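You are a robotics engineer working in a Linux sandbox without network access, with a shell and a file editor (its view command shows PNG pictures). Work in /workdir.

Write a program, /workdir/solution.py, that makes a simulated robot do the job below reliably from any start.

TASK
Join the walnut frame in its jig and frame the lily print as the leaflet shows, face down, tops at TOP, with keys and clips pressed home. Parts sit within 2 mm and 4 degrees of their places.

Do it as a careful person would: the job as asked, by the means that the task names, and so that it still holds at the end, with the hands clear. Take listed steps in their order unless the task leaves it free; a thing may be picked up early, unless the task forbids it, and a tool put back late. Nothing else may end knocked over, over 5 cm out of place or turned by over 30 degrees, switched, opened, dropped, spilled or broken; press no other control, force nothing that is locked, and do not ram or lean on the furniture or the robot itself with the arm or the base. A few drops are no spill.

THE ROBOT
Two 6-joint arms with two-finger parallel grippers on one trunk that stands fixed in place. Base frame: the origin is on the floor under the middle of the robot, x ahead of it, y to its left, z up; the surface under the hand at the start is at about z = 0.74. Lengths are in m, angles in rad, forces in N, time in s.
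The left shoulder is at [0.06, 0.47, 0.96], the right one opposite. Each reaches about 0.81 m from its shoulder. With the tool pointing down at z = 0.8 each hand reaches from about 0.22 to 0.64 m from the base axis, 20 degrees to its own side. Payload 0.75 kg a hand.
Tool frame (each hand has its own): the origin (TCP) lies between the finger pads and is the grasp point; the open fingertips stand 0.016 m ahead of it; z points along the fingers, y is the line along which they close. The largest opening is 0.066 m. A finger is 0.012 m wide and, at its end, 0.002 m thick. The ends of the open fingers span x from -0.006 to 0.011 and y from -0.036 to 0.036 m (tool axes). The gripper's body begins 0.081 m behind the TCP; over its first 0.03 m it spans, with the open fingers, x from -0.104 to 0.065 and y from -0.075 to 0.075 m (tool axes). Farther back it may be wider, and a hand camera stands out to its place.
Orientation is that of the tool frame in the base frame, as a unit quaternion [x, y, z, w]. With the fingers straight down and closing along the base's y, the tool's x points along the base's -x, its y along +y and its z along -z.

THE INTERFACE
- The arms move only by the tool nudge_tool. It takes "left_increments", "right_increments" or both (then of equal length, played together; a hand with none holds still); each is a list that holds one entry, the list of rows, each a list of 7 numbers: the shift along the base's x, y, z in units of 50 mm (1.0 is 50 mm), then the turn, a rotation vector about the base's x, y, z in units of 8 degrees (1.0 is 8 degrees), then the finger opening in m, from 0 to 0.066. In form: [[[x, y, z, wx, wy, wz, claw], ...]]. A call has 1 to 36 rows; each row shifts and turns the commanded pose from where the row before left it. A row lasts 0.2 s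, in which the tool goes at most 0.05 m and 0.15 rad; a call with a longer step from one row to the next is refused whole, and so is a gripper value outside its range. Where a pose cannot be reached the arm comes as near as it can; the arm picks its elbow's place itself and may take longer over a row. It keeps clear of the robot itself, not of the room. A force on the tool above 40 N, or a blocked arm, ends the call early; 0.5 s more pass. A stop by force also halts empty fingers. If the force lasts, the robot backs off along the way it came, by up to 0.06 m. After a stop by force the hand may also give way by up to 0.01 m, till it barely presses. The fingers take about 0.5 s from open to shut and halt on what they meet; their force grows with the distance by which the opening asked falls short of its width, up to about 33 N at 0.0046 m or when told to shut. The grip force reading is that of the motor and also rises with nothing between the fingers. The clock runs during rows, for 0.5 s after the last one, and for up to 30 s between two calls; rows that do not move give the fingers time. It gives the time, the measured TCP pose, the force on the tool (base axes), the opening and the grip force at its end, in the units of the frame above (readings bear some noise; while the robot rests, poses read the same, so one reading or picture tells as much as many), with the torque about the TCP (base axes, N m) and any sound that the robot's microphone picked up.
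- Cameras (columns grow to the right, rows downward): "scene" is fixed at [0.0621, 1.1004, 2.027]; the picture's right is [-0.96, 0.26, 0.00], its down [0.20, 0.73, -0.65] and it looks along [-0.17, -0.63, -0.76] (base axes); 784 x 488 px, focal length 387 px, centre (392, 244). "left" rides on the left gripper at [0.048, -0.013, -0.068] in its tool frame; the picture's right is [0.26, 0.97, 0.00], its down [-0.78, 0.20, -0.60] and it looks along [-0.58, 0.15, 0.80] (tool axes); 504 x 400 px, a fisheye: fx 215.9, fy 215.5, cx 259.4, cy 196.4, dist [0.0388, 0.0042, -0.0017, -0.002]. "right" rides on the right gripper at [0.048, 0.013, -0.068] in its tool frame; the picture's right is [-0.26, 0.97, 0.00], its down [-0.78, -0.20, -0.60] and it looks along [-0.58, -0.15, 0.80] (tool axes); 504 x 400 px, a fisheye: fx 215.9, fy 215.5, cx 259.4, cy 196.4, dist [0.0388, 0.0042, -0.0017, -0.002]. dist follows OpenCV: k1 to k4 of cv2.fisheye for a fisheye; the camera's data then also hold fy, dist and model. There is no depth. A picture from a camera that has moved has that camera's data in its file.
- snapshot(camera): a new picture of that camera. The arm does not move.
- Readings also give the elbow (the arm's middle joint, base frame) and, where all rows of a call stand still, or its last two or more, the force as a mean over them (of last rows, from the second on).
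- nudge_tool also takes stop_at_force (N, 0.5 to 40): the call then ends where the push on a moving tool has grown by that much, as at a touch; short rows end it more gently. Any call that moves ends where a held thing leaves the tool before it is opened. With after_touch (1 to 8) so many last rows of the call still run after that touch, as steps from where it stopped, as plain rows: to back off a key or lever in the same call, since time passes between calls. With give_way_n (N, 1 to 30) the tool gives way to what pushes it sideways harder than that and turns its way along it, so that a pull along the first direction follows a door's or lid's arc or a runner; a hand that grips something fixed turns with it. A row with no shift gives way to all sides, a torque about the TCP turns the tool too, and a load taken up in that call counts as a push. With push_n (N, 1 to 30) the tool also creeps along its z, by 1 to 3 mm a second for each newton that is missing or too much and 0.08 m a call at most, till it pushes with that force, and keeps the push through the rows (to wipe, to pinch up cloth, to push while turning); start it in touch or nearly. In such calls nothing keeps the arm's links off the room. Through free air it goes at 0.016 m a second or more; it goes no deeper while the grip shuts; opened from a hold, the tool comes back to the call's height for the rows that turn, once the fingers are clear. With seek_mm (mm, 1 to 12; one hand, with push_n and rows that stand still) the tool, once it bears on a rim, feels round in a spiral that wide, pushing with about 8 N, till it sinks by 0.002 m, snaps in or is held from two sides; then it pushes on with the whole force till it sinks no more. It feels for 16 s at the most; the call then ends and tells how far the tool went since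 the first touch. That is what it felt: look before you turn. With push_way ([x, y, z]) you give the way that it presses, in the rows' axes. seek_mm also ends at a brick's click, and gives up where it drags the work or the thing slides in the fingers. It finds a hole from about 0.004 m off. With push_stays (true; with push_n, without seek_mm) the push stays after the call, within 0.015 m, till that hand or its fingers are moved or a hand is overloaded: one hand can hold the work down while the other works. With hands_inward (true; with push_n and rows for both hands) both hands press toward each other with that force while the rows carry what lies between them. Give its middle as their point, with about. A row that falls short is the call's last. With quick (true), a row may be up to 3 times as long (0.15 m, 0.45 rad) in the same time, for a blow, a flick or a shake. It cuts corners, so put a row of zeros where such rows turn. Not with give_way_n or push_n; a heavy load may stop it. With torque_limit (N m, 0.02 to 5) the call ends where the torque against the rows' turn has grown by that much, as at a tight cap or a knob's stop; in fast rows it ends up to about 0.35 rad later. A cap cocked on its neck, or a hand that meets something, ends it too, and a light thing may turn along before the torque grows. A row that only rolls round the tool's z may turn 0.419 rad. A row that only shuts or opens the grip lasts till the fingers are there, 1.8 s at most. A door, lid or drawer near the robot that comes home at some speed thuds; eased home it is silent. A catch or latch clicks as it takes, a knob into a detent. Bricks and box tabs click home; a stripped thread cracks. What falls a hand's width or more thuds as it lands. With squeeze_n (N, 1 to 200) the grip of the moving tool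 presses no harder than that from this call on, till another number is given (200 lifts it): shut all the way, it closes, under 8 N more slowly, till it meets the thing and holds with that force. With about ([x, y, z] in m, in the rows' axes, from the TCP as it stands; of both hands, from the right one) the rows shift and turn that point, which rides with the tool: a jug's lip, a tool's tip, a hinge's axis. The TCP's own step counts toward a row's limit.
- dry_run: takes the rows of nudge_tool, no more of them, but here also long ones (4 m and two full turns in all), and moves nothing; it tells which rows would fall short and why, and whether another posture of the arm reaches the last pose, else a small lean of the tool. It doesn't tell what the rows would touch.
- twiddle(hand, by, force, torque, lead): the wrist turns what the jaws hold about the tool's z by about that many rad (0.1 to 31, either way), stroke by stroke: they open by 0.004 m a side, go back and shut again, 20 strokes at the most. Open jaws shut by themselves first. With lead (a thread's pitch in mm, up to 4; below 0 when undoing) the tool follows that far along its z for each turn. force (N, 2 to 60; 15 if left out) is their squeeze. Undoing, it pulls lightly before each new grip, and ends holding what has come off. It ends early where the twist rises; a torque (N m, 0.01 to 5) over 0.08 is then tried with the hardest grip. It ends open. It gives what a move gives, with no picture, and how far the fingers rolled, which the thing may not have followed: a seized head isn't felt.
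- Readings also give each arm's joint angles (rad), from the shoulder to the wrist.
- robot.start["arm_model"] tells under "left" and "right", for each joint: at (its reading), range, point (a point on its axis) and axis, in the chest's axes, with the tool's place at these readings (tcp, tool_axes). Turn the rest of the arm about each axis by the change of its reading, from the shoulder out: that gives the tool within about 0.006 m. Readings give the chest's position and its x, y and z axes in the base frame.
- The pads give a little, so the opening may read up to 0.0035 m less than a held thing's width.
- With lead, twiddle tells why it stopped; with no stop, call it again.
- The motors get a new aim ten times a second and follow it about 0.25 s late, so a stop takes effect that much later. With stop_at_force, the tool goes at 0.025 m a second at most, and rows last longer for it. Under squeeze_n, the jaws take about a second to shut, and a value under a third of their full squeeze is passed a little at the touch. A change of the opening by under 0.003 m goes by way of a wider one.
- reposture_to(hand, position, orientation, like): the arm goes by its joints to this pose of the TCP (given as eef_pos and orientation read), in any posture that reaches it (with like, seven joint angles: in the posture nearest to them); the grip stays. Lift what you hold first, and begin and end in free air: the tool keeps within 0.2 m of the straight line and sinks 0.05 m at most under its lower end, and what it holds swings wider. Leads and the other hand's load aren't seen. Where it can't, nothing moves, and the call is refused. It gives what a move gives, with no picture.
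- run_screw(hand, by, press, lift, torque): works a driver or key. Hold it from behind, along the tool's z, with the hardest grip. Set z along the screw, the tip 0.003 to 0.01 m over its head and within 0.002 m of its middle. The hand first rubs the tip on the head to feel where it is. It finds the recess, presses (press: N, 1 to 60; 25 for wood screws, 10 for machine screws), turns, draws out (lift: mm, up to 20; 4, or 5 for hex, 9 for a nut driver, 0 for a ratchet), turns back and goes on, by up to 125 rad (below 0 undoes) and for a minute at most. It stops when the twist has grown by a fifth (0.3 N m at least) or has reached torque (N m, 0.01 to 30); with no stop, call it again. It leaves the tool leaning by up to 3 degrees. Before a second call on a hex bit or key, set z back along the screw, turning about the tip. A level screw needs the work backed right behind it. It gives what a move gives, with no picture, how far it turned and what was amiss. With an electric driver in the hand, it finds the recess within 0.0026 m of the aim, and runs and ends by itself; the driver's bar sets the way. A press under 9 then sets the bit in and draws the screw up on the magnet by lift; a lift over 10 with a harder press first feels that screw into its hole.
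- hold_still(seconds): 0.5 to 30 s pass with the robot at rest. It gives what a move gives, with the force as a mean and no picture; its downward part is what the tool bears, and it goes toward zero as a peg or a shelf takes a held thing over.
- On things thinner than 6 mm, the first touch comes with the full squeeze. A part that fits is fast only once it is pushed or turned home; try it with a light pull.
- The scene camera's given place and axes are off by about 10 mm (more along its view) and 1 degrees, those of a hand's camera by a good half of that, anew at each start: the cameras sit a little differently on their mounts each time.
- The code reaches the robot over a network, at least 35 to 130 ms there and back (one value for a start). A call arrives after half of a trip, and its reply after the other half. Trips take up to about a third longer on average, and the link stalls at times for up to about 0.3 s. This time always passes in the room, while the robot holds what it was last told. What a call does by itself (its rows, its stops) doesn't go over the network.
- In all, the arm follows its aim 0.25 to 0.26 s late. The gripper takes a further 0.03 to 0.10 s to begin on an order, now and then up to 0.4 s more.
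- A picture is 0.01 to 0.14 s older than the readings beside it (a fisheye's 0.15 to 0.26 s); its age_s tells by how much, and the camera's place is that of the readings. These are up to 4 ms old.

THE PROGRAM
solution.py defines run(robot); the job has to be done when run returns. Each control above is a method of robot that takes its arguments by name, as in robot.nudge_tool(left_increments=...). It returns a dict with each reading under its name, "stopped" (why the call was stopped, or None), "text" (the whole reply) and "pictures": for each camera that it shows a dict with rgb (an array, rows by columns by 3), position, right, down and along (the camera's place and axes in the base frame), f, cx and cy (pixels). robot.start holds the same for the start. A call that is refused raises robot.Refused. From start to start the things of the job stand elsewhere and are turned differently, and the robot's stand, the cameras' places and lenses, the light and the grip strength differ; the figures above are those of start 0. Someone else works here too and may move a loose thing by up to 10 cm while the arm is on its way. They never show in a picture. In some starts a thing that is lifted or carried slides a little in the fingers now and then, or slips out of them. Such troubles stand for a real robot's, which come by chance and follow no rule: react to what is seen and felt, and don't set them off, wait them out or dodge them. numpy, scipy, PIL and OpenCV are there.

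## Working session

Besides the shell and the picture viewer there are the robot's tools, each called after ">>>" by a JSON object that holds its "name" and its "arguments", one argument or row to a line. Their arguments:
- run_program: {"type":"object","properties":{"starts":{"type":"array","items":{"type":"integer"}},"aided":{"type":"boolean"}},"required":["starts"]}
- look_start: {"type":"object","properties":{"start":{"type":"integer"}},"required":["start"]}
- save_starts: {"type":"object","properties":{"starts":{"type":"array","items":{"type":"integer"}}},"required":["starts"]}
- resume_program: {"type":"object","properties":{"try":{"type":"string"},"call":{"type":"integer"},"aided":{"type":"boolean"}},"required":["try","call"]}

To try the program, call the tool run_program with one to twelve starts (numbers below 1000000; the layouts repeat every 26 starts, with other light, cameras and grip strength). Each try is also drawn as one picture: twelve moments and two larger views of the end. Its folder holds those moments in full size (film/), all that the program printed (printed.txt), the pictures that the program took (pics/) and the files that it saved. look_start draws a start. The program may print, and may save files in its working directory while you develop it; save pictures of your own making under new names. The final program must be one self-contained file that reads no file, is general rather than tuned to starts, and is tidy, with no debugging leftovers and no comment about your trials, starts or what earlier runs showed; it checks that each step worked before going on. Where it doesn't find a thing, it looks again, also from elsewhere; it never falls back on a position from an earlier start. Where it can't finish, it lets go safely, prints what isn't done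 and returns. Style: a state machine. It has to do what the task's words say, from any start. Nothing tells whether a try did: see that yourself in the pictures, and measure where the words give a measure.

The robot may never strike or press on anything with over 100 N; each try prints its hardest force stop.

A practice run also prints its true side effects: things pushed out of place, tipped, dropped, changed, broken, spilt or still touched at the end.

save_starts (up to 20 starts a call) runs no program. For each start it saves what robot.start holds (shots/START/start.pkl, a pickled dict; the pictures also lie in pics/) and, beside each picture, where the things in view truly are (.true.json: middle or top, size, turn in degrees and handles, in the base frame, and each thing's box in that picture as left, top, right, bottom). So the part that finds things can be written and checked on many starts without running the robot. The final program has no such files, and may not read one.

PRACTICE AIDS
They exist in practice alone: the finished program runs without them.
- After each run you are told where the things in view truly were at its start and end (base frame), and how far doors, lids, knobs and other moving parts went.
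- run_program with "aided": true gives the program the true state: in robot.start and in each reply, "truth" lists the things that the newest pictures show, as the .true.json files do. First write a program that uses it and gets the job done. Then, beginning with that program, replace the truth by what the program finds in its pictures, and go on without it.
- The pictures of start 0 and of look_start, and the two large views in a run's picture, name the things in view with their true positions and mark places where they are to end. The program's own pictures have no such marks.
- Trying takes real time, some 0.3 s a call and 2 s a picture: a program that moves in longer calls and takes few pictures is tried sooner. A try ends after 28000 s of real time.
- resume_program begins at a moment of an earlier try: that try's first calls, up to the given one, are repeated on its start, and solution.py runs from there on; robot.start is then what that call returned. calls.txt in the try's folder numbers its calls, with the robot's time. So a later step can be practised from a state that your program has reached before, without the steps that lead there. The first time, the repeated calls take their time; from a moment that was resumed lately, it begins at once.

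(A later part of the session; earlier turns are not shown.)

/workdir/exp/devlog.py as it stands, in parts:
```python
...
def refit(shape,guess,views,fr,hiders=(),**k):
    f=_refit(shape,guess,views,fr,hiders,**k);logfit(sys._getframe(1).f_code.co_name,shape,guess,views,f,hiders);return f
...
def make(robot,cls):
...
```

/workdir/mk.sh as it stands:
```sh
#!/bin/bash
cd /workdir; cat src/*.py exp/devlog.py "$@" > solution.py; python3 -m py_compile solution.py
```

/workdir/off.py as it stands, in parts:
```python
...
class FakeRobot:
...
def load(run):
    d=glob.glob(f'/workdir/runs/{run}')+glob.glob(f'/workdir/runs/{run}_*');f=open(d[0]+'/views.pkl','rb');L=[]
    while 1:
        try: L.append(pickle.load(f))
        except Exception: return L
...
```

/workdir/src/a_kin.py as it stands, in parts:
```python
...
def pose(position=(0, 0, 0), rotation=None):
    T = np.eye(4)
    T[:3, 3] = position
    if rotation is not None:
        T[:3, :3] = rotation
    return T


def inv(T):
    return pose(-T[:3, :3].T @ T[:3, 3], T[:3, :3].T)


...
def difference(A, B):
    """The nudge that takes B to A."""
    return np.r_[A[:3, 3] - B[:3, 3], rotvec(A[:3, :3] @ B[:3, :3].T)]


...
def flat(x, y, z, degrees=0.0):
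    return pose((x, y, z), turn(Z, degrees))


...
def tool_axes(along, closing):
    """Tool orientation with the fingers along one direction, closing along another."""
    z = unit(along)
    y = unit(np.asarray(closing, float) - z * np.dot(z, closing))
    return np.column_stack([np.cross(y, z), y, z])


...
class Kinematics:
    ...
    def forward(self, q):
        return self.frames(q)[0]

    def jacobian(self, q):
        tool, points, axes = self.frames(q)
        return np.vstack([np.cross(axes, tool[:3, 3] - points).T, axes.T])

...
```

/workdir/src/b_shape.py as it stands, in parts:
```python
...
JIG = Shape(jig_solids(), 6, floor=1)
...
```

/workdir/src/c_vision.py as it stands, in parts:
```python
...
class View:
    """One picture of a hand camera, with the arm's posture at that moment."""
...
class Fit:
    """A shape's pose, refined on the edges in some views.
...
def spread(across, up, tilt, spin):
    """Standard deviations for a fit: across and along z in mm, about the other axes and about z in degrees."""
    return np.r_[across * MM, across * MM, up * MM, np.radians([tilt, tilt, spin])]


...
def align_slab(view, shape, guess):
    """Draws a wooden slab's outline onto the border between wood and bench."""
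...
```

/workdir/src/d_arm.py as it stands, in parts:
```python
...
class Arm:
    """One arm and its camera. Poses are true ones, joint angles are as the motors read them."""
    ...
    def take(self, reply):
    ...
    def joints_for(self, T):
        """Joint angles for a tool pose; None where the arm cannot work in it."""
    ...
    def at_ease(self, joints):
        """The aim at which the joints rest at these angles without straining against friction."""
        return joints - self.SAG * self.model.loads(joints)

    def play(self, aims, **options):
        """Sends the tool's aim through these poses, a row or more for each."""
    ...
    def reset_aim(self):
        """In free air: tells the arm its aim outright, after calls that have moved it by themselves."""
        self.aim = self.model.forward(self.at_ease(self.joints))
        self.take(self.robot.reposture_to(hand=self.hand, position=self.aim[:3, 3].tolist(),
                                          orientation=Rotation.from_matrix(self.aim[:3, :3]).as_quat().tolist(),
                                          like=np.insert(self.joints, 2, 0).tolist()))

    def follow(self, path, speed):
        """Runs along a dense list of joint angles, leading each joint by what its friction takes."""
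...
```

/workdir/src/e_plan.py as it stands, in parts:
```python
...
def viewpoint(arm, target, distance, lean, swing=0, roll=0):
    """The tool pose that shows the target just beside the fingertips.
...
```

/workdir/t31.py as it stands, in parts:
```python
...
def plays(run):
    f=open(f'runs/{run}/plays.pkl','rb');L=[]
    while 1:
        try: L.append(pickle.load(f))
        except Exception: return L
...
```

>>> {"name": "run_program", "arguments": {
  "starts": [0,5],
  "aided": true
}}

```text
start 0: the program ran to its end; ended at 109 s after 94 calls; force stops 0; side effects: none; picture: runs/017_start0/film.png
truly, at the start (base frame, m): mitred rail middle [0.516, -0.542, 0.752], turned -23.0 degrees; mitred rail middle [0.549, -0.291, 0.763], turned -174.0 degrees; mitred rail middle [0.515, -0.412, 0.763], turned -13.0 degrees; mitred rail middle [0.501, -0.471, 0.763], turned -13.0 degrees; acrylic pane middle [0.497, 0.249, 0.831], turned -90.0 degrees; lily pond print middle [0.56, 0.249, 0.831], turned -90.0 degrees; hardboard back middle [0.626, 0.249, 0.831], turned -90.0 degrees; dovetail key middle [0.325, 0.35, 0.748], turned 138.0 degrees; retaining clip middle [0.445, 0.31, 0.761], turned 69.0 degrees; dovetail key middle [0.342, 0.278, 0.759], turned -57.0 degrees; retaining clip middle [0.428, 0.274, 0.761], turned -90.0 degrees; dovetail key middle [0.325, 0.229, 0.748], turned -126.0 degrees; retaining clip middle [0.428, 0.224, 0.761], turned -90.0 degrees; dovetail key middle [0.406, 0.143, 0.759], turned 131.0 degrees; retaining clip middle [0.465, 0.154, 0.758], turned -23.0 degrees; squaring jig middle [0.5, -0.066, 0.755], turned -90.0 degrees
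truly, at the end (base frame, m): mitred rail middle [0.516, -0.542, 0.752], turned -23.0 degrees; mitred rail middle [0.549, -0.291, 0.763], turned -174.0 degrees; mitred rail middle [0.515, -0.412, 0.763], turned -13.0 degrees; mitred rail middle [0.501, -0.471, 0.763], turned -13.0 degrees; acrylic pane middle [0.497, 0.249, 0.831], turned -90.0 degrees; lily pond print middle [0.56, 0.249, 0.831], turned -90.0 degrees; hardboard back middle [0.626, 0.249, 0.831], turned -90.0 degrees; dovetail key middle [0.325, 0.35, 0.748], turned 138.0 degrees; retaining clip middle [0.445, 0.31, 0.761], turned 69.0 degrees; dovetail key middle [0.342, 0.278, 0.759], turned -57.0 degrees; retaining clip middle [0.428, 0.274, 0.761], turned -90.0 degrees; dovetail key middle [0.325, 0.229, 0.748], turned -126.0 degrees; retaining clip middle [0.428, 0.224, 0.761], turned -90.0 degrees; dovetail key middle [0.406, 0.143, 0.759], turned 131.0 degrees; retaining clip middle [0.465, 0.154, 0.758], turned -23.0 degrees; squaring jig middle [0.5, -0.066, 0.755], turned -90.0 degrees

start 5: the program ran to its end; ended at 114 s after 94 calls; force stops 0; side effects: none; picture: runs/017_start5/film.png
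truly, at the start (base frame, m): mitred rail middle [0.603, -0.262, 0.763], turned 6.0 degrees; mitred rail middle [0.609, -0.321, 0.763], turned 6.0 degrees; mitred rail middle [0.616, -0.381, 0.763], turned 6.0 degrees; mitred rail middle [0.532, -0.561, 0.752], turned -158.0 degrees; acrylic pane middle [0.547, 0.249, 0.831], turned -90.0 degrees; lily pond print middle [0.61, 0.249, 0.831], turned -90.0 degrees; hardboard back middle [0.676, 0.249, 0.831], turned -90.0 degrees; dovetail key middle [0.427, 0.396, 0.748], turned 18.0 degrees; retaining clip middle [0.518, 0.332, 0.756], turned 2.0 degrees; dovetail key middle [0.346, 0.3, 0.748], turned 134.0 degrees; retaining clip middle [0.479, 0.274, 0.761], turned -90.0 degrees; dovetail key middle [0.344, 0.224, 0.748], turned 169.0 degrees; retaining clip middle [0.479, 0.224, 0.761], turned -90.0 degrees; dovetail key middle [0.366, 0.186, 0.748], turned 111.0 degrees; retaining clip middle [0.509, 0.163, 0.758], turned 179.0 degrees; sheet board middle [0.545, 0.249, 0.756], turned -90.0 degrees
truly, at the end (base frame, m): mitred rail middle [0.603, -0.262, 0.763], turned 6.0 degrees; mitred rail middle [0.609, -0.321, 0.763], turned 6.0 degrees; mitred rail middle [0.616, -0.381, 0.763], turned 6.0 degrees; mitred rail middle [0.532, -0.561, 0.752], turned -158.0 degrees; acrylic pane middle [0.547, 0.249, 0.831], turned -90.0 degrees; lily pond print middle [0.61, 0.249, 0.831], turned -90.0 degrees; hardboard back middle [0.676, 0.249, 0.831], turned -90.0 degrees; dovetail key middle [0.427, 0.396, 0.748], turned 18.0 degrees; dovetail key middle [0.346, 0.3, 0.748], turned 134.0 degrees; retaining clip middle [0.479, 0.274, 0.761], turned -90.0 degrees; dovetail key middle [0.344, 0.224, 0.748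], turned 169.0 degrees; retaining clip middle [0.479, 0.224, 0.761], turned -90.0 degrees; dovetail key middle [0.366, 0.186, 0.748], turned 111.0 degrees; retaining clip middle [0.509, 0.163, 0.758], turned 179.0 degrees; squaring jig middle [0.55, -0.066, 0.755], turned -90.0 degrees; moulding board middle [0.613, -0.351, 0.745], turned -84.0 degrees
```

```bash
cd /workdir && python3 t31.py
```

```text
017_start0 [ 0.    5.6   2.41 -0.   -0.    0.  ]
  j0 mrad/Nm 1.03 off -0.6 res 2.7 |  h1 1.9(3.1,4) - h2 4.2(2.7,2) -5.2(2.1,2) h4 -2.0(5.2,2) 1.1(2.6,2) h9 0.6(2.6,8) -2.6(1.6,9) tau 0.15 0.13
  j1 mrad/Nm 6.44 off 3.4 res 7.0 |  h1 17.6(0.0,1) 13.4(0.0,1) h2 13.3(1.2,2) -10.6(2.9,5) h4 12.4(0.0,2) -6.9(0.0,1) h9 12.7(2.2,9) -10.7(1.5,7) tau 1.09 0.62
  j2 mrad/Nm 1.86 off 1.4 res 3.4 |  h1 8.0(7.5,6) - h2 13.8(6.8,2) -1.0(7.3,4) h4 -0.3(7.9,2) -1.5(6.6,5) h9 6.5(2.4,12) -2.3(3.4,8) tau 1.94 0.87
  j3 mrad/Nm 2.91 off 0.7 res 2.7 |  h1 6.1(0.4,2) -1.8(3.5,4) h2 2.3(2.6,3) -0.3(3.0,4) h4 3.6(4.0,4) -5.2(0.0,1) h9 0.4(3.3,9) 1.4(1.5,7) tau 0.05 0.04
  j4 mrad/Nm 0.95 off -1.9 res 3.7 |  h1 3.8(3.6,2) -0.1(5.4,4) h2 -4.1(5.6,5) - h4 -4.8(6.5,2) 0.3(7.7,2) h9 -1.3(4.1,9) -3.3(4.0,11) tau 1.03 0.67
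  j5 mrad/Nm 27.54 off -0.3 res 3.5 |  h1 1.4(3.3,3) 2.4(2.0,3) h2 -3.0(6.5,6) 2.1(0.0,1) h4 0.2(3.0,3) -2.8(5.2,4) h9 -0.8(1.5,12) 2.7(3.7,9) tau 0.04 0.03
017_start0 [ 0.    8.47  3.42 -0.    0.26  0.  ]
  j0 mrad/Nm 1.30 off -0.8 res 2.2 |  h1 -0.3(4.6,2) -0.9(5.6,2) h2 2.3(1.7,4) -3.2(3.1,2) h4 2.3(2.8,3) 4.1(1.5,3) h9 0.5(2.0,7) -2.1(1.5,9) tau 0.38 0.17
  j1 mrad/Nm 3.94 off 2.1 res 8.0 |  h1 19.0(0.0,1) -15.8(0.0,1) h2 18.9(2.2,3) -13.7(4.3,3) h4 16.8(1.0,3) -12.9(0.0,1) h9 17.3(1.9,4) -11.9(1.7,10) tau 1.59 1.00
  j2 mrad/Nm 1.62 off 1.2 res 4.3 |  h1 11.8(3.3,3) -9.4(2.9,3) h2 11.1(1.4,4) -5.5(5.1,4) h4 14.1(4.6,2) -0.4(2.6,3) h9 6.4(4.4,9) -3.9(2.6,9) tau 2.32 1.27
  j3 mrad/Nm 13.35 off 0.4 res 3.0 |  h1 1.4(4.8,5) 4.4(3.6,2) h2 4.2(1.1,2) 0.5(6.5,4) h4 1.1(2.2,5) 1.6(6.2,2) h9 2.0(2.3,8) -0.4(2.8,11) tau 0.08 0.06
  j4 mrad/Nm 0.64 off -0.6 res 3.0 |  h1 4.4(2.5,2) 1.5(3.9,4) h2 -3.4(5.3,3) -2.1(3.2,3) h4 -2.0(2.9,2) -5.1(2.2,4) h9 0.3(2.6,10) 1.7(2.4,9) tau 1.60 0.99
  j5 mrad/Nm 21.50 off -0.3 res 4.0 |  h1 -5.9(3.7,3) 5.3(6.4,4) h2 0.6(3.1,4) -0.5(0.0,1) h4 1.1(4.2,5) -1.7(0.0,1) h9 1.8(3.4,6) 0.2(3.2,9) tau 0.06 0.03
017_start5 [ 0.    5.61  2.4  -0.   -0.    0.  ]
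  j0 mrad/Nm 5.85 off -1.1 res 2.5 |  h1 -3.4(0.0,1) -2.2(4.4,2) h2 -1.8(4.0,3) -3.3(2.2,2) h4 -2.3(3.2,4) -3.1(0.4,2) h9 2.2(2.3,5) -2.5(2.3,9) tau 0.23 0.10
  j1 mrad/Nm 6.69 off 3.2 res 7.0 |  h1 15.3(3.8,3) - h2 15.0(0.6,2) -11.5(0.4,4) h4 12.2(1.5,3) -11.7(1.2,3) h9 13.1(1.9,8) -12.2(2.3,7) tau 0.99 0.67
  j2 mrad/Nm 2.67 off 0.4 res 3.2 |  h1 12.3(3.1,4) 5.1(1.3,2) h2 7.4(5.5,2) 0.8(8.4,4) h4 -0.3(8.4,3) -6.4(0.8,4) h9 6.3(2.0,11) -6.1(3.3,7) tau 1.62 0.78
  j3 mrad/Nm 8.23 off 0.6 res 3.2 |  h1 -1.1(5.9,2) 3.6(5.4,3) h2 -1.1(3.1,3) -3.2(1.6,3) h4 -1.3(5.7,3) 2.6(4.5,4) h9 2.3(3.3,9) -2.2(3.3,9) tau 0.10 0.08
  j4 mrad/Nm 0.27 off -0.5 res 3.7 |  h1 1.6(3.0,4) -5.8(0.0,1) h2 2.6(2.7,4) 2.9(4.7,2) h4 -9.5(0.0,1) 1.1(6.3,5) h9 -0.9(3.1,7) -1.2(3.8,7) tau 0.79 0.72
  j5 mrad/Nm 1.62 off -0.4 res 3.2 |  h1 -0.9(2.5,3) 2.7(6.1,4) h2 -3.1(6.5,5) -0.7(4.8,3) h4 -1.0(1.7,5) -6.3(1.9,2) h9 -1.2(3.5,11) 1.2(3.0,10) tau 0.05 0.03
017_start5 [ 0.    8.47  3.43 -0.    0.26  0.  ]
  j0 mrad/Nm 3.09 off -0.3 res 2.5 |  h1 2.0(0.0,1) -6.9(0.6,2) h2 4.0(2.1,5) -5.8(0.0,1) h4 2.9(1.9,4) -3.6(0.0,1) h9 3.0(0.0,2) -1.5(1.9,10) tau 0.28 0.20
  j1 mrad/Nm 5.71 off 5.1 res 7.6 |  h1 - - h2 20.8(1.8,2) -12.1(2.6,2) h4 20.6(2.7,3) -14.1(0.0,1) h9 19.1(1.1,4) -11.7(2.9,8) tau 1.29 0.79
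  j2 mrad/Nm 0.95 off 0.3 res 6.2 |  h1 9.6(1.6,3) -11.0(1.2,3) h2 13.2(4.9,3) -4.5(6.4,4) h4 5.6(2.9,2) -6.4(6.5,4) h9 3.9(6.7,7) -2.1(4.3,10) tau 1.81 1.05
  j3 mrad/Nm 8.36 off -1.1 res 3.7 |  h1 4.1(5.7,4) -4.2(0.0,1) h2 -4.6(7.0,3) 0.2(3.0,3) h4 5.1(0.6,2) 1.4(2.5,2) h9 1.7(2.5,8) -3.1(3.3,11) tau 0.10 0.07
  j4 mrad/Nm 1.60 off -2.5 res 4.6 |  h1 4.3(3.3,3) -2.7(0.6,2) h2 -8.0(8.2,6) 4.1(0.0,1) h4 -1.4(0.0,1) -3.3(2.8,6) h9 -0.2(3.5,7) -0.4(4.3,8) tau 1.26 0.85
  j5 mrad/Nm 1.15 off 0.1 res 4.4 |  h1 5.7(1.9,3) -5.9(3.7,3) h2 1.0(4.9,2) 6.7(5.0,4) h4 -2.1(4.0,5) 7.0(0.0,1) h9 1.1(5.6,9) 0.4(3.6,11) tau 0.06 0.03
```

```bash
cd /workdir && cat > t32.py <<'E'
from t31 import *
a=off._A['right']
L=[p for p in plays('017_start0') if p['who'][0]=='run'][45:]
q=np.mean([p['q'] for p in L],0)
f=lambda v:' '.join('%5.1f'%x for x in v)
for p in L[:32]:
    tau=-a.model.jacobian(p['q']).T@np.r_[p['F'],p['M']]
    print(p['tag'],len(p['aims'])-1-p['tag'],'aim',f((p['aims'][1]-a.at_ease(q))*1e3),'| q',f((p['q']-q)*1e3),'| tau',f(tau))
E
python3 t32.py; tail -3 runs/017_start0/calls.txt | cut -c1-400
```

```text
1 0 aim  -5.1  23.7 -12.2   9.5  -7.8   5.0 | q  -4.7   5.3  -5.5   9.6  -9.0  -3.0 | tau  -0.5  -1.2  -4.0  -0.0  -2.5   0.0
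2 1 aim   7.4 -11.6  13.2   5.1   4.7   2.7 | q   2.4   5.4   2.7   0.6   1.4   2.0 | tau   0.4  -2.6  -2.2  -0.0  -0.7  -0.1
4 0 aim   2.8 -10.9  -9.5  -2.2  -8.8   7.0 | q   2.4   2.3  -3.1   0.6 -10.4   2.0 | tau  -0.0  -3.2  -0.7   0.0   0.3   0.0
1 1 aim   5.0 -14.6  16.2   6.6   2.4   5.3 | q   0.3   1.2  -0.2   3.6   0.5  -3.0 | tau  -0.3  -0.1   1.7   0.0   1.2   0.1
2 0 aim  -3.9 -15.6  14.9  -2.2  -8.7  -8.5 | q  -2.4  -4.7  16.3   0.9 -14.9 -12.0 | tau  -0.4  -1.7   1.9  -0.1   1.9   0.0
4 1 aim  -6.7  26.8   9.1   6.7  -7.9  -4.2 | q  -1.9   8.6   6.1  -1.0  -3.1   2.0 | tau   0.5  -2.2  -0.4   0.1   0.4  -0.0
1 0 aim  -2.5 -18.4  13.3   8.6  -6.8   6.1 | q  -1.7  -7.8   9.8   4.0  -5.7   7.0 | tau   0.2  -0.2   4.0   0.2   2.7   0.1
2 1 aim   3.7 -16.9  -9.9  -5.6   3.2  -7.5 | q  -0.8  -8.9   3.5   3.8  -5.7  -7.0 | tau  -0.1   1.0   2.1   0.1   1.1   0.1
4 0 aim  -6.6  22.1  -7.8  -7.0  -6.5   4.2 | q  -4.4   2.4  -0.2  -8.4  -8.3   3.0 | tau   0.2  -0.5  -3.3  -0.1  -2.3  -0.1
1 1 aim   0.9  17.6  12.8   5.7   3.2   6.0 | q  -3.4   3.4   2.2   3.6  -3.7  -3.0 | tau  -0.1  -1.6  -1.0   0.1  -0.1   0.1
2 0 aim  -5.9 -15.9  13.9   4.5   3.0   5.4 | q  -3.7  -3.3  10.0   5.8   1.8  -2.0 | tau  -0.2  -1.0   3.4   0.0   2.6   0.1
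4 1 aim   4.7 -12.8  -9.0  -4.2  -8.0   4.0 | q   1.7  -3.6  -8.3   0.4   1.7   2.0 | tau  -0.5   0.9   0.8  -0.2   0.5  -0.1
1 0 aim  -5.3  -9.1  10.2  -6.2   5.5  -3.6 | q  -2.1  -3.8  -1.8  -6.1   6.3  -2.0 | tau  -0.2  -0.5   1.4  -0.1   1.3  -0.0
2 1 aim   4.8 -13.1  16.7   5.9   4.8  -3.9 | q   2.8  -4.2   3.6   0.7   6.2  -0.0 | tau  -0.3  -1.3  -2.8   0.0  -1.6   0.0
4 0 aim   5.1 -19.7  15.1   7.7   4.2   4.1 | q   3.6  -4.8   4.2   3.6   4.8  -2.0 | tau   0.1  -1.2   3.2   0.1   2.7   0.1
1 1 aim   6.5  -8.0  -6.4   6.8   6.1  -5.8 | q   4.3  -4.8  -0.7  -1.2  -0.1   3.0 | tau  -0.0   1.0   0.6  -0.1  -0.0  -0.1
2 0 aim   4.1  -6.4  -6.9  -8.1   4.9  -6.0 | q   3.8  -5.2  -3.6  -4.3   1.4  -3.0 | tau   0.1  -2.4  -2.6  -0.1  -0.9  -0.1
4 1 aim   3.3  22.0  13.1   6.3  -6.6   4.2 | q   0.1   6.0   3.5   2.5  -3.3   2.0 | tau   0.0  -1.9  -1.1  -0.2  -0.1  -0.1
1 0 aim   2.6 -14.5  14.8   7.2   3.4   4.0 | q   0.0   0.0   5.4   7.5  -0.7  -0.0 | tau   0.3  -0.9   3.5   0.2   2.9   0.0
2 1 aim  -3.3  28.0  -9.0  -4.9  -5.2   5.4 | q  -3.3  10.0  -6.6   3.6   4.6  -0.0 | tau   0.6  -1.9   0.2   0.0   0.8  -0.1
4 0 aim  -5.0 -13.5  -4.8  -4.8   6.3   3.9 | q  -4.5  -0.1  -6.5  -1.4   6.4  -0.0 | tau  -0.6  -2.1   1.0  -0.0   1.4   0.1
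1 1 aim  -7.4  -9.2  15.5   8.3   3.2  -6.3 | q  -2.5  -0.7   6.9   0.8  -0.9   2.0 | tau  -0.3  -1.0  -0.6  -0.1  -0.2  -0.0
2 0 aim   3.5 -11.3  14.6   7.9   6.0  -5.8 | q   3.0  -1.4   7.3   0.7   3.6   3.0 | tau   0.5   0.0   3.6   0.2   2.7   0.0
4 1 aim   2.5 -18.6  -4.6   7.6  -6.3  -3.7 | q  -0.5  -5.6  -1.1   7.8  -0.2  -2.0 | tau   0.1  -0.3  -0.8  -0.1  -0.4  -0.1
1 0 aim   6.6 -13.9 -11.6  -3.6   4.8   4.5 | q   5.0  -6.4  -9.8  -1.1   9.3  -0.0 | tau   0.8  -1.8   0.2   0.1   0.5  -0.0
2 1 aim   5.1  22.6  14.7   7.8  -6.4   5.3 | q   5.9   0.7   5.4  -1.3  -0.9   5.0 | tau  -0.0  -1.4  -1.4  -0.1  -0.6  -0.1
4 0 aim   3.1 -11.9  13.9  -2.3   3.3  -3.5 | q   5.2   0.0   8.0  -4.0  -0.3   5.0 | tau   0.4  -1.1   3.2  -0.0   2.6  -0.1
1 1 aim  -8.4  21.1 -11.6   5.9  -5.1   7.3 | q  -1.9  -0.0   0.9   4.0  -0.3  -2.0 | tau   0.1  -1.0  -1.4   0.1  -0.8   0.0
2 0 aim   3.1 -14.1 -11.5  -7.7  -6.5  -6.2 | q   2.5  -0.5  -5.8  -9.4  -5.0  -2.0 | tau   0.3  -3.4  -1.3  -0.0   0.1  -0.1
4 1 aim   7.2  18.4  -9.7   4.7   5.0   3.4 | q   1.0  -0.5  -5.7   3.7   4.1   3.0 | tau   0.0   1.1   2.3  -0.1   1.2  -0.1
1 0 aim   4.9 -13.4  -7.0   8.5   4.3   7.2 | q   4.4  -1.6  -6.7   3.8   4.1   7.0 | tau   0.3  -1.8   1.5   0.2   1.5   0.1
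2 1 aim  -8.0  19.2  10.4  -4.8  -5.5   4.8 | q  -1.7   2.7  -1.3  -2.4  -2.7   7.0 | tau   0.1  -1.1  -0.6   0.2   0.0   0.1
92 106.7 s nudge_tool
93 107.8 s nudge_tool
94 109.2 s nudge_tool
```

```bash
cd /workdir && cat > exp/e10.py <<'E'
def run(robot):
    job,_=make(robot,Job);a=job.right;out=[]
    p=(.48,-.15,.8);T=viewpoint(a,np.array(p),.1,10);T[:3,3]=p;a.reset_aim();a.follow(list(np.linspace(a.joints,a.joints_for(T),30)),.2);q=a.joints_for(T)
    d=np.array([1,1.5,-1,1,1,1])*.02
    F=lambda x:a.model.forward(a.at_ease(q)+x)
    def rep(T):
        a.aim=T;a.take(robot.reposture_to(hand='right',position=T[:3,3].tolist(),orientation=Rotation.from_matrix(T[:3,:3]).as_quat().tolist(),like=np.insert(a.joints,2,0).tolist()))
    def rec(tag): r=a.reply;out.append((tag,a.joints-q,r['right_contact_force'],r['right_ft_torque'],r['time']))
    for mode in('one','ramp','ramp0','rep'):
        for i in range(10):
            a.play([F(-2*d)])
            if mode=='one': a.play([F(0*d)])
            if mode=='ramp': a.play([F(-s*d) for s in(1.5,1,.6,.3,.1,0)])
            if mode=='ramp0': a.play([F(-s*d) for s in(1.5,1,.6,.3,.1,0,0,0,0)])
            if mode=='rep': rep(F(0*d))
            rec(mode)
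    for i in range(8): a.play([a.aim]);rec('zero')
    for i in range(8): a.play([a.aim]*5);rec('zero5')
    for i in range(10): a.play([F(d*.005*(i+1))]);rec('tiny')
    for i in range(10): a.play([F(d*(.05+.05*(i+1)))]);rec('small')
    for i in range(10): rep(F(d*(.55+.05*(i+1))));rec('repsmall')
    pickle.dump((q,out),open('out.pkl','wb'))
E
./mk.sh exp/e10.py; cat > t33.py <<'E'
from off import *
import off
a=off._A['right'];q,out=pickle.load(open('runs/018_start0/out.pkl','rb'));f=lambda v:' '.join('%5.1f'%x for x in v);t0=0
for tag,dq,F,M,t in out:
    print('%8s'%tag,f(dq*1e3),'|',f(difference(a.model.forward(q+dq),a.model.forward(q))*1e3),'|',f(F),'%.1f'%(t-t0));t0=t
E
```

```text
(no output)
```

>>> {"name": "run_program", "arguments": {
  "starts": [0],
  "aided": true
}}

```text
start 0: the program ran to its end; ended at 132 s after 128 calls; force stops 0; side effects: none; picture: runs/018_start0/film.png
truly, at the start (base frame, m): mitred rail middle [0.516, -0.542, 0.752], turned -23.0 degrees; mitred rail middle [0.549, -0.291, 0.763], turned -174.0 degrees; mitred rail middle [0.515, -0.412, 0.763], turned -13.0 degrees; mitred rail middle [0.501, -0.471, 0.763], turned -13.0 degrees; acrylic pane middle [0.497, 0.249, 0.831], turned -90.0 degrees; lily pond print middle [0.56, 0.249, 0.831], turned -90.0 degrees; hardboard back middle [0.626, 0.249, 0.831], turned -90.0 degrees; dovetail key middle [0.325, 0.35, 0.748], turned 138.0 degrees; retaining clip middle [0.445, 0.31, 0.761], turned 69.0 degrees; dovetail key middle [0.342, 0.278, 0.759], turned -57.0 degrees; retaining clip middle [0.428, 0.274, 0.761], turned -90.0 degrees; dovetail key middle [0.325, 0.229, 0.748], turned -126.0 degrees; retaining clip middle [0.428, 0.224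, 0.761], turned -90.0 degrees; dovetail key middle [0.406, 0.143, 0.759], turned 131.0 degrees; retaining clip middle [0.465, 0.154, 0.758], turned -23.0 degrees; squaring jig middle [0.5, -0.066, 0.755], turned -90.0 degrees
truly, at the end (base frame, m): mitred rail middle [0.516, -0.542, 0.752], turned -23.0 degrees; mitred rail middle [0.549, -0.291, 0.763], turned -174.0 degrees; mitred rail middle [0.515, -0.412, 0.763], turned -13.0 degrees; mitred rail middle [0.501, -0.471, 0.763], turned -13.0 degrees; acrylic pane middle [0.497, 0.249, 0.831], turned -90.0 degrees; lily pond print middle [0.56, 0.249, 0.831], turned -90.0 degrees; hardboard back middle [0.626, 0.249, 0.831], turned -90.0 degrees; dovetail key middle [0.325, 0.35, 0.748], turned 138.0 degrees; retaining clip middle [0.445, 0.31, 0.761], turned 69.0 degrees; dovetail key middle [0.342, 0.278, 0.759], turned -57.0 degrees; dovetail key middle [0.325, 0.229, 0.748], turned -126.0 degrees; dovetail key middle [0.406, 0.143, 0.759], turned 131.0 degrees; retaining clip middle [0.465, 0.154, 0.758], turned -23.0 degrees; squaring jig middle [0.5, -0.066, 0.755], turned -90.0 degrees; moulding board middle [0.521, -0.383, 0.745], turned -103.0 degrees; sheet board middle [0.495, 0.249, 0.756], turned -90.0 degrees
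```

```bash
cd /workdir && python3 t33.py
```

```text
     one   2.6 -23.4   8.9  -7.1   1.4  -3.0 |  -0.0   0.4   9.7   2.7 -14.4   9.2 |  -9.8  -7.5   1.4 5.5
     one   2.4 -19.9   5.9  -1.9  -2.4  -3.0 |   0.6   1.7   8.9   8.3 -14.4   6.3 | -10.0  -7.5   1.8 1.6
     one   1.4 -20.4   7.6  -7.2  -5.5  -3.0 |   1.5   0.7   8.8   5.9 -18.7   8.0 | -10.0  -6.7   1.4 1.5
     one   0.9 -22.3   9.7  -3.3  -4.8  -5.0 |   0.8   0.6   9.1   7.6 -16.1   7.5 |  -9.7  -7.4   2.1 1.5
     one   2.6 -21.8  11.6  -5.1  -2.0  -3.0 |  -0.6   0.3   8.2   3.5 -12.7   8.2 | -10.3  -6.4   2.3 1.5
     one   0.5 -25.3  15.1  -0.4  -7.2  -9.0 |  -0.1   0.2   9.2   9.0 -15.0   9.6 |  -9.8  -7.2   1.3 1.5
     one   2.6 -23.2  17.9  -2.1 -10.7  -9.0 |  -1.1   0.5   7.4   7.0 -14.8  12.6 |  -9.5  -7.0   1.7 1.5
     one   0.6 -21.0  17.7  -4.8 -10.9  -2.0 |  -0.4  -0.8   6.3   5.0 -14.0   5.1 | -10.2  -6.1   1.8 1.5
     one  -1.1 -13.0   2.3  -0.3  -7.2  -9.0 |   2.5   1.1   6.5   9.4 -15.4   7.9 |  -8.7  -7.0   1.6 1.5
     one   0.4 -16.8   5.5  -1.9  -3.8  -9.0 |   1.2   0.8   7.4   6.6 -13.9  10.2 | -10.4  -6.8   1.3 1.5
    ramp  -4.1 -22.2  15.2  -3.3  -7.1  -7.0 |   1.2  -2.4   7.5   5.3 -13.7   4.5 |  -7.7  -6.1   2.9 2.5
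    ramp  -2.1 -17.9   9.3  -2.0  -5.2  -3.0 |   1.3  -0.8   6.9   6.5 -12.3   1.9 |  -9.0  -7.2   1.1 2.5
    ramp  -2.3 -18.2  11.0  -0.1  -8.3  -7.0 |   1.2  -0.6   6.7   8.3 -13.1   4.6 |  -8.2  -6.8   1.5 2.5
    ramp  -2.2 -19.5  10.4  -3.0  -9.6  -5.0 |   2.0  -0.5   7.6   8.5 -17.0   4.3 |  -7.0  -5.3   3.3 2.5
    ramp  -2.5 -17.7   9.1  -2.1  -5.4  -2.0 |   1.5  -0.9   6.9   6.8 -12.5   0.6 |  -9.7  -6.7   1.4 2.5
    ramp  -2.4 -22.0  14.7  -5.1 -10.6  -0.0 |   1.5  -1.4   7.7   7.4 -16.9   0.3 |  -8.2  -7.4   1.7 2.5
    ramp  -0.6 -18.8   9.9  -0.1  -1.5  -7.0 |   0.0  -0.4   7.1   5.2  -9.1   6.4 |  -9.2  -7.2   2.4 2.5
    ramp  -2.2 -19.8  11.3  -5.0  -7.2  -3.0 |   1.6  -1.2   7.4   5.7 -15.5   3.4 |  -6.5  -5.4   2.7 2.5
    ramp  -3.5 -19.1  11.9  -2.1  -8.8  -2.0 |   1.7  -1.4   6.9   7.9 -14.0  -0.4 |  -9.0  -6.8   1.1 2.5
    ramp  -2.4 -19.9  14.7   1.9  -8.6  -7.0 |   0.3  -1.0   6.5   8.6 -10.8   3.5 |  -9.8  -7.1   2.4 2.5
   ramp0   0.2 -16.3   9.2  -4.9  -7.5  -0.0 |   1.0  -0.0   6.2   5.5 -14.1   2.8 | -10.0  -7.0   2.4 3.2
   ramp0   0.1 -22.5  19.2  -6.9 -12.8  -0.0 |  -0.0  -1.2   6.7   5.0 -16.3   3.8 |  -9.0  -7.5   2.3 3.1
   ramp0   2.2 -17.9  11.0  -8.9  -7.4   2.0 |   0.4   0.1   6.5   2.9 -15.7   4.9 |  -8.0  -6.4   1.2 3.1
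   ramp0   1.4 -17.1  11.3  -7.2  -7.1  -3.0 |   0.3  -0.2   6.0   2.6 -14.3   8.1 |  -8.0  -5.8   1.8 3.2
   ramp0  -1.2 -16.5  12.3   0.3 -11.0  -2.0 |   0.7  -0.2   5.5   9.1 -12.2   0.7 |  -8.7  -6.9   1.3 3.2
   ramp0   0.4 -18.4  15.9   0.1 -12.9  -2.0 |  -0.3   0.1   5.5   9.1 -12.4   2.3 |  -9.5  -7.1   1.0 3.1
   ramp0  -0.7 -22.3  23.6  -3.2 -17.5  -2.0 |  -0.6  -1.5   5.5   7.4 -14.7   3.0 |  -9.5  -7.5   1.9 3.1
   ramp0   0.2 -19.8  17.8  -1.9 -15.5  -2.0 |  -0.0  -0.2   5.8   9.0 -15.1   3.2 |  -8.3  -7.4   1.3 3.1
   ramp0   0.4 -19.3  13.5  -4.9  -7.3  -5.0 |   0.1  -0.6   6.5   3.9 -13.5   7.8 |  -7.5  -5.1   2.8 3.1
   ramp0   2.9 -20.3  21.7  -2.7 -17.5   2.0 |  -1.5   0.3   5.0   8.2 -14.0   2.4 |  -8.9  -7.2   1.7 3.1
     rep   3.1 -18.7   6.9  -9.0  -2.9  -0.0 |   0.7   0.9   8.0   2.9 -16.4   7.7 | -10.2  -6.8   0.9 1.6
     rep   1.0 -17.9   7.3  -3.3  -2.9  -2.0 |   0.6   0.5   7.4   5.6 -12.6   4.7 | -10.4  -7.0   0.9 1.5
     rep   0.1 -18.7   6.7  -2.9   0.4  -0.0 |   0.6   0.0   7.9   5.0 -10.8   1.7 |  -9.6  -6.9   2.3 1.7
     rep   0.6 -16.3   3.3  -2.4   0.9  -3.0 |   1.0   0.7   7.6   5.3 -11.2   4.8 | -10.4  -6.7   0.9 1.5
     rep   2.0 -20.6  10.0  -5.3  -6.5  -0.0 |   0.6   0.8   8.2   6.8 -16.3   4.7 | -10.1  -6.6   0.8 1.6
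     rep   1.2 -17.2   5.5  -5.2  -0.6  -0.0 |   0.8   0.4   7.5   3.9 -12.5   3.9 |  -9.7  -6.8   1.7 1.6
     rep   1.6 -18.3   7.7  -3.1  -2.5  -0.0 |   0.3   0.7   7.5   5.9 -12.0   3.2 | -10.0  -6.8   1.5 1.5
     rep   2.7 -19.0   8.7 -10.1  -5.9  -2.0 |   0.9   0.6   7.7   2.7 -18.3   9.9 |  -9.5  -6.8   0.8 1.6
     rep  -0.1 -18.3   7.5  -2.0  -2.6  -7.0 |   0.8   0.2   7.6   5.8 -12.5   7.9 |  -9.7  -8.7   1.9 1.6
     rep   1.8 -19.9   9.2  -5.0  -5.3  -2.0 |   0.6   0.7   8.0   6.0 -15.5   6.4 |  -8.9  -6.1   2.2 1.5
    zero   1.7 -19.6   8.8  -3.1  -5.6  -2.0 |   0.6   1.0   8.0   7.6 -14.9   5.2 |  -9.8  -7.3   1.5 0.8
    zero   1.6 -19.4   8.3  -3.1  -5.4  -2.0 |   0.7   1.0   8.0   7.6 -14.9   5.1 |  -9.2  -7.7   1.3 0.7
    zero   1.5 -19.3   8.1  -3.1  -5.5  -2.0 |   0.8   1.0   8.0   7.7 -15.1   5.1 |  -8.8  -6.4   1.4 0.8
    zero   1.5 -18.9   7.5  -3.1  -5.4  -0.0 |   0.9   1.1   8.0   8.1 -15.0   3.1 |  -7.5  -6.5   2.2 0.7
    zero   1.5 -18.9   7.5  -3.1  -5.4  -0.0 |   0.9   1.1   8.0   8.1 -15.0   3.1 |  -7.8  -4.9   2.3 0.8
    zero   1.5 -18.7   7.2  -3.1  -5.7  -0.0 |   1.0   1.2   8.0   8.3 -15.3   3.1 |  -6.2  -4.6   1.9 0.7
    zero   1.5 -18.2   6.5  -3.1  -4.9  -0.0 |   1.0   1.2   7.9   8.0 -14.8   3.1 |  -6.2  -4.2   1.8 0.8
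    zero   1.5 -17.8   5.6  -3.1  -3.7  -0.0 |   1.0   1.2   7.9   7.5 -14.2   3.1 |  -5.1  -4.7   2.2 0.7
   zero5   1.3 -17.8   5.4  -2.2  -3.9  -0.0 |   1.1   1.3   8.0   8.4 -14.1   2.4 |  -5.8  -4.5   2.1 1.6
   zero5   1.3 -17.6   5.3  -2.2  -4.0  -0.0 |   1.1   1.3   7.9   8.4 -14.0   2.4 |  -4.7  -3.8   1.6 1.5
   zero5   1.2 -17.2   5.0  -2.2  -4.0  -0.0 |   1.2   1.3   7.8   8.4 -14.1   2.3 |  -5.0  -3.8   1.9 1.6
   zero5   1.2 -16.7   4.3  -2.2  -3.3  -0.0 |   1.2   1.3   7.7   8.0 -13.6   2.3 |  -4.5  -4.2   1.2 1.5
   zero5   1.2 -16.5   4.3  -2.2  -3.3  -0.0 |   1.2   1.3   7.6   8.0 -13.5   2.3 |  -4.0  -2.8   1.7 1.6
   zero5   1.1 -16.2   4.0  -2.2  -3.6  -0.0 |   1.3   1.3   7.5   8.0 -13.7   2.3 |  -3.5  -3.2   1.7 1.5
   zero5   1.1 -16.0   4.0  -2.2  -3.7  -0.0 |   1.3   1.3   7.4   8.0 -13.6   2.3 |  -3.2  -2.1   1.6 1.6
   zero5   1.1 -15.7   4.0  -2.2  -3.8  -0.0 |   1.3   1.3   7.3   7.9 -13.5   2.3 |  -3.6  -2.2   1.5 1.5
    tiny   1.1 -15.6   3.7  -2.2  -3.4  -0.0 |   1.3   1.3   7.3   7.8 -13.4   2.3 |  -2.1  -3.3   1.2 0.8
    tiny   1.1 -15.4   3.6  -2.2  -3.5  -0.0 |   1.3   1.3   7.2   7.7 -13.3   2.3 |  -6.4  -5.6   1.3 0.7
    tiny   1.2 -15.3   3.5  -2.2  -3.6  -0.0 |   1.3   1.4   7.2   7.9 -13.4   2.4 |  -5.1  -3.8   2.5 0.8
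    tiny   1.1 -15.2   3.3  -2.2  -3.8  -0.0 |   1.4   1.4   7.2   8.0 -13.6   2.3 |  -4.9  -4.6   2.1 0.7
    tiny   1.1 -14.7   2.6  -2.2  -3.0  -0.0 |   1.4   1.4   7.1   7.6 -13.1   2.3 |  -5.4  -4.4   2.7 0.9
    tiny   1.1 -14.7   2.6  -2.2  -3.0   2.0 |   1.4   1.4   7.1   7.9 -12.9   0.3 |  -2.1  -1.7   0.7 0.7
    tiny   1.1 -14.5   2.6  -2.2  -3.1   2.0 |   1.4   1.4   7.0   7.9 -12.8   0.3 |  -3.1  -1.0   2.8 0.8
    tiny   1.1 -14.2   2.6  -2.2  -3.2   2.0 |   1.4   1.4   6.9   7.8 -12.8   0.3 |  -2.2  -2.2   2.2 0.7
    tiny   1.1 -14.2   2.6  -2.2  -3.2   2.0 |   1.4   1.4   6.9   7.8 -12.8   0.3 |  -1.5  -1.4   3.1 0.8
    tiny   1.0 -13.7   2.3  -2.3  -3.6   2.0 |   1.5   1.4   6.7   7.8 -12.8   0.2 |  -2.2  -1.2   2.3 0.7
   small   1.4 -12.7   2.8  -2.1  -2.9   3.0 |   1.0   1.3   6.0   6.8 -11.0  -0.4 |  -5.8  -4.4   3.4 0.8
   small   1.6 -12.6   2.6  -2.1  -3.0   3.0 |   1.0   1.4   6.0   6.9 -11.1  -0.3 |  -3.4  -2.3   2.1 0.7
   small   2.3  -6.2  -4.5   2.1   9.0   5.0 |  -0.3   1.7   4.3   3.2   0.3  -3.7 |  -5.0  -5.3   2.6 0.8
   small   2.8  -6.6  -3.8   2.0   7.7   5.0 |  -0.4   1.9   4.3   3.6  -0.5  -3.2 |  -5.7  -4.9   2.3 0.7
   small   5.1  -5.9  -4.6   2.1   6.9   7.0 |  -0.9   3.1   4.2   4.5  -1.0  -2.8 |  -2.8  -3.6   2.8 0.8
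   small   5.2  -5.8  -4.4   2.1   7.0   7.0 |  -1.0   3.1   4.1   4.3  -0.7  -2.8 |  -2.5  -2.4   3.2 0.7
   small   7.9  -4.3  -4.5   2.7   5.1   9.0 |  -1.8   4.4   3.4   5.3  -0.5  -2.3 |  -4.5  -4.6   1.5 0.8
   small   8.0  -4.0  -4.7   2.8   4.9   9.0 |  -1.8   4.5   3.3   5.4  -0.6  -2.2 |  -5.1  -5.3   2.3 0.7
   small   8.3  -1.9  -5.2  13.8   6.1   5.0 |  -3.2   5.7   2.3  10.7   7.0  -3.7 |  -8.6  -6.2   2.9 0.9
   small   9.3   0.5  -8.9  12.1  12.6   9.0 |  -3.7   5.7   1.9   6.9  10.7  -5.7 |  -6.4  -4.6   1.4 0.7
repsmall  10.2   0.6  -9.1  12.1  12.4   9.0 |  -3.9   6.1   1.9   7.0  10.5  -4.9 |  -6.0  -5.2   2.3 0.8
repsmall  10.7   2.4  -9.9  12.2  11.9  10.0 |  -4.0   6.4   1.2   6.9  11.0  -5.4 |  -6.0  -4.8   2.7 0.7
repsmall  14.5   2.6 -10.1  10.2  10.7  14.0 |  -4.8   7.9   1.2   6.8   9.4  -4.5 |  -1.0  -1.9   4.2 0.8
repsmall  14.7   2.8 -10.1  10.2  10.6  14.0 |  -4.9   8.0   1.1   6.8   9.5  -4.3 |  -1.3  -1.3   2.4 0.7
repsmall  14.6   9.0 -14.9  14.2  21.0  12.0 |  -6.3   7.6  -1.1   2.0  20.7  -4.5 |  -8.8  -6.4   2.4 0.7
repsmall  14.6   9.0 -14.9  14.2  21.0  12.0 |  -6.3   7.6  -1.1   2.0  20.7  -4.5 |  -7.9  -6.3   2.2 0.8
repsmall  16.8  11.3 -16.1  14.0  21.2  12.0 |  -7.0   8.5  -2.0   1.0  21.6  -2.1 |  -8.2  -5.6   2.6 0.7
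repsmall  17.0  11.4 -16.3  14.0  21.0  12.0 |  -7.0   8.6  -2.0   1.1  21.4  -2.0 |  -5.0  -5.5   2.0 0.8
repsmall  18.3  11.1 -16.5  13.8  18.9  14.0 |  -7.0   9.5  -1.7   2.9  19.5  -2.5 |  -2.6  -2.3   3.4 0.7
repsmall  18.1  12.6 -16.5  22.8  19.1  16.0 |  -8.0  10.3  -2.5   8.1  25.8  -9.3 |  -7.4  -6.0   3.1 0.8
```

```bash
cd /workdir && cat > exp/e10.py <<'E'
def run(robot):
    job,_=make(robot,Job);a=job.right;out=[]
    p=(.48,-.12,.82);T=viewpoint(a,np.array(p),.1,20);T[:3,3]=p;a.reset_aim();a.follow(list(np.linspace(a.joints,a.joints_for(T),30)),.2);q=a.joints_for(T)
    d=np.array([1,1.5,-1,1,1,1])*.02
    F=lambda x:a.model.forward(a.at_ease(q)+x)
    def rep(T):
        a.aim=T;a.take(robot.reposture_to(hand='right',position=T[:3,3].tolist(),orientation=Rotation.from_matrix(T[:3,:3]).as_quat().tolist(),like=np.insert(a.joints,2,0).tolist()))
    def rec(tag): out.append((tag,a.aim,dict(a.reply),dict(robot.snapshot(camera='right'))))
    for mode in('ramp','rep'):
        for i in range(8):
            a.play([F(-2*d)])
            if mode=='ramp': a.play([F(-s*d) for s in(1.5,1,.6,.3,.1,0)])
            if mode=='rep': rep(F(0*d))
            rec(mode)
    for i in range(30): a.play([F(d*(.025*(i+1)))]);rec('small')
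    pickle.dump((q,out),open('out.pkl','wb'))
E
./mk.sh exp/e10.py; cat > t33.py <<'E'
from off import *
q,out=pickle.load(open('runs/019_start0/out.pkl','rb'));f=lambda v:' '.join('%5.1f'%x for x in v)
a=Arm(FakeRobot(pickle.load(open('runs/019_start0/start.pkl','rb'))),'right')
print({k:v for k,v in out[0][2].items() if k.startswith('right')});print({k:v for k,v in out[0][3]['pictures']['right'].items() if k!='rgb'},out[0][3].keys())
T0=a.model.forward(q);J=None
for tag,aim,r,s in out:
    j=np.delete(r['right_joint angles'],2);E=pose(r['right_eef_pos'],Rotation.from_quat(r['right_orientation']).as_matrix());p=s['pictures']['right']
    C=pose(p['position'],tool_axes(p['along'],p['down']))@inv(a.mount)
    a.joints=q;v=View(p['rgb'],a)
    if J is None: J0=J=refit(JIG,align_slab(v,JIG,flat(.5,-.066,.74)),[v],spread(20,20,5,5)).pose;C0=C
    ft=Fit(JIG,J,[v],spread(20,20,5,5),(4,3,2,1.5,1.5,1.5));J=ft.pose
    print('%6s'%tag,'eef',f(difference(E,T0)*1e3),'|fk-eef',f(difference(a.model.forward(j),E)*1e3),'|cam-eef',f(difference(C,E)[:]*1e3),'|true-eef',f(difference(J0@inv(J)@C0,E)*1e3),'%.2f'%ft.score)
E
```

```text
(no output)
```

>>> {"name": "run_program", "arguments": {
  "starts": [0],
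  "aided": true
}}

```text
start 0: the program ran to its end; ended at 62 s after 110 calls; force stops 0; side effects: none; picture: runs/019_start0/film.png
truly, at the start (base frame, m): mitred rail middle [0.516, -0.542, 0.752], turned -23.0 degrees; mitred rail middle [0.549, -0.291, 0.763], turned -174.0 degrees; mitred rail middle [0.515, -0.412, 0.763], turned -13.0 degrees; mitred rail middle [0.501, -0.471, 0.763], turned -13.0 degrees; acrylic pane middle [0.497, 0.249, 0.831], turned -90.0 degrees; lily pond print middle [0.56, 0.249, 0.831], turned -90.0 degrees; hardboard back middle [0.626, 0.249, 0.831], turned -90.0 degrees; dovetail key middle [0.325, 0.35, 0.748], turned 138.0 degrees; retaining clip middle [0.445, 0.31, 0.761], turned 69.0 degrees; dovetail key middle [0.342, 0.278, 0.759], turned -57.0 degrees; retaining clip middle [0.428, 0.274, 0.761], turned -90.0 degrees; dovetail key middle [0.325, 0.229, 0.748], turned -126.0 degrees; retaining clip middle [0.428, 0.224, 0.761], turned -90.0 degrees; dovetail key middle [0.406, 0.143, 0.759], turned 131.0 degrees; retaining clip middle [0.465, 0.154, 0.758], turned -23.0 degrees; squaring jig middle [0.5, -0.066, 0.755], turned -90.0 degrees
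truly, at the end (base frame, m): mitred rail middle [0.516, -0.542, 0.752], turned -23.0 degrees; mitred rail middle [0.549, -0.291, 0.763], turned -174.0 degrees; mitred rail middle [0.515, -0.412, 0.763], turned -13.0 degrees; mitred rail middle [0.501, -0.471, 0.763], turned -13.0 degrees; acrylic pane middle [0.497, 0.249, 0.831], turned -90.0 degrees; lily pond print middle [0.56, 0.249, 0.831], turned -90.0 degrees; hardboard back middle [0.626, 0.249, 0.831], turned -90.0 degrees; dovetail key middle [0.325, 0.35, 0.748], turned 138.0 degrees; retaining clip middle [0.445, 0.31, 0.761], turned 69.0 degrees; dovetail key middle [0.342, 0.278, 0.759], turned -57.0 degrees; dovetail key middle [0.325, 0.229, 0.748], turned -126.0 degrees; retaining clip middle [0.428, 0.224, 0.761], turned -90.0 degrees; dovetail key middle [0.406, 0.143, 0.759], turned 131.0 degrees; retaining clip middle [0.465, 0.154, 0.758], turned -23.0 degrees; squaring jig middle [0.5, -0.066, 0.755], turned -90.0 degrees; moulding board middle [0.521, -0.383, 0.745], turned -103.0 degrees
```

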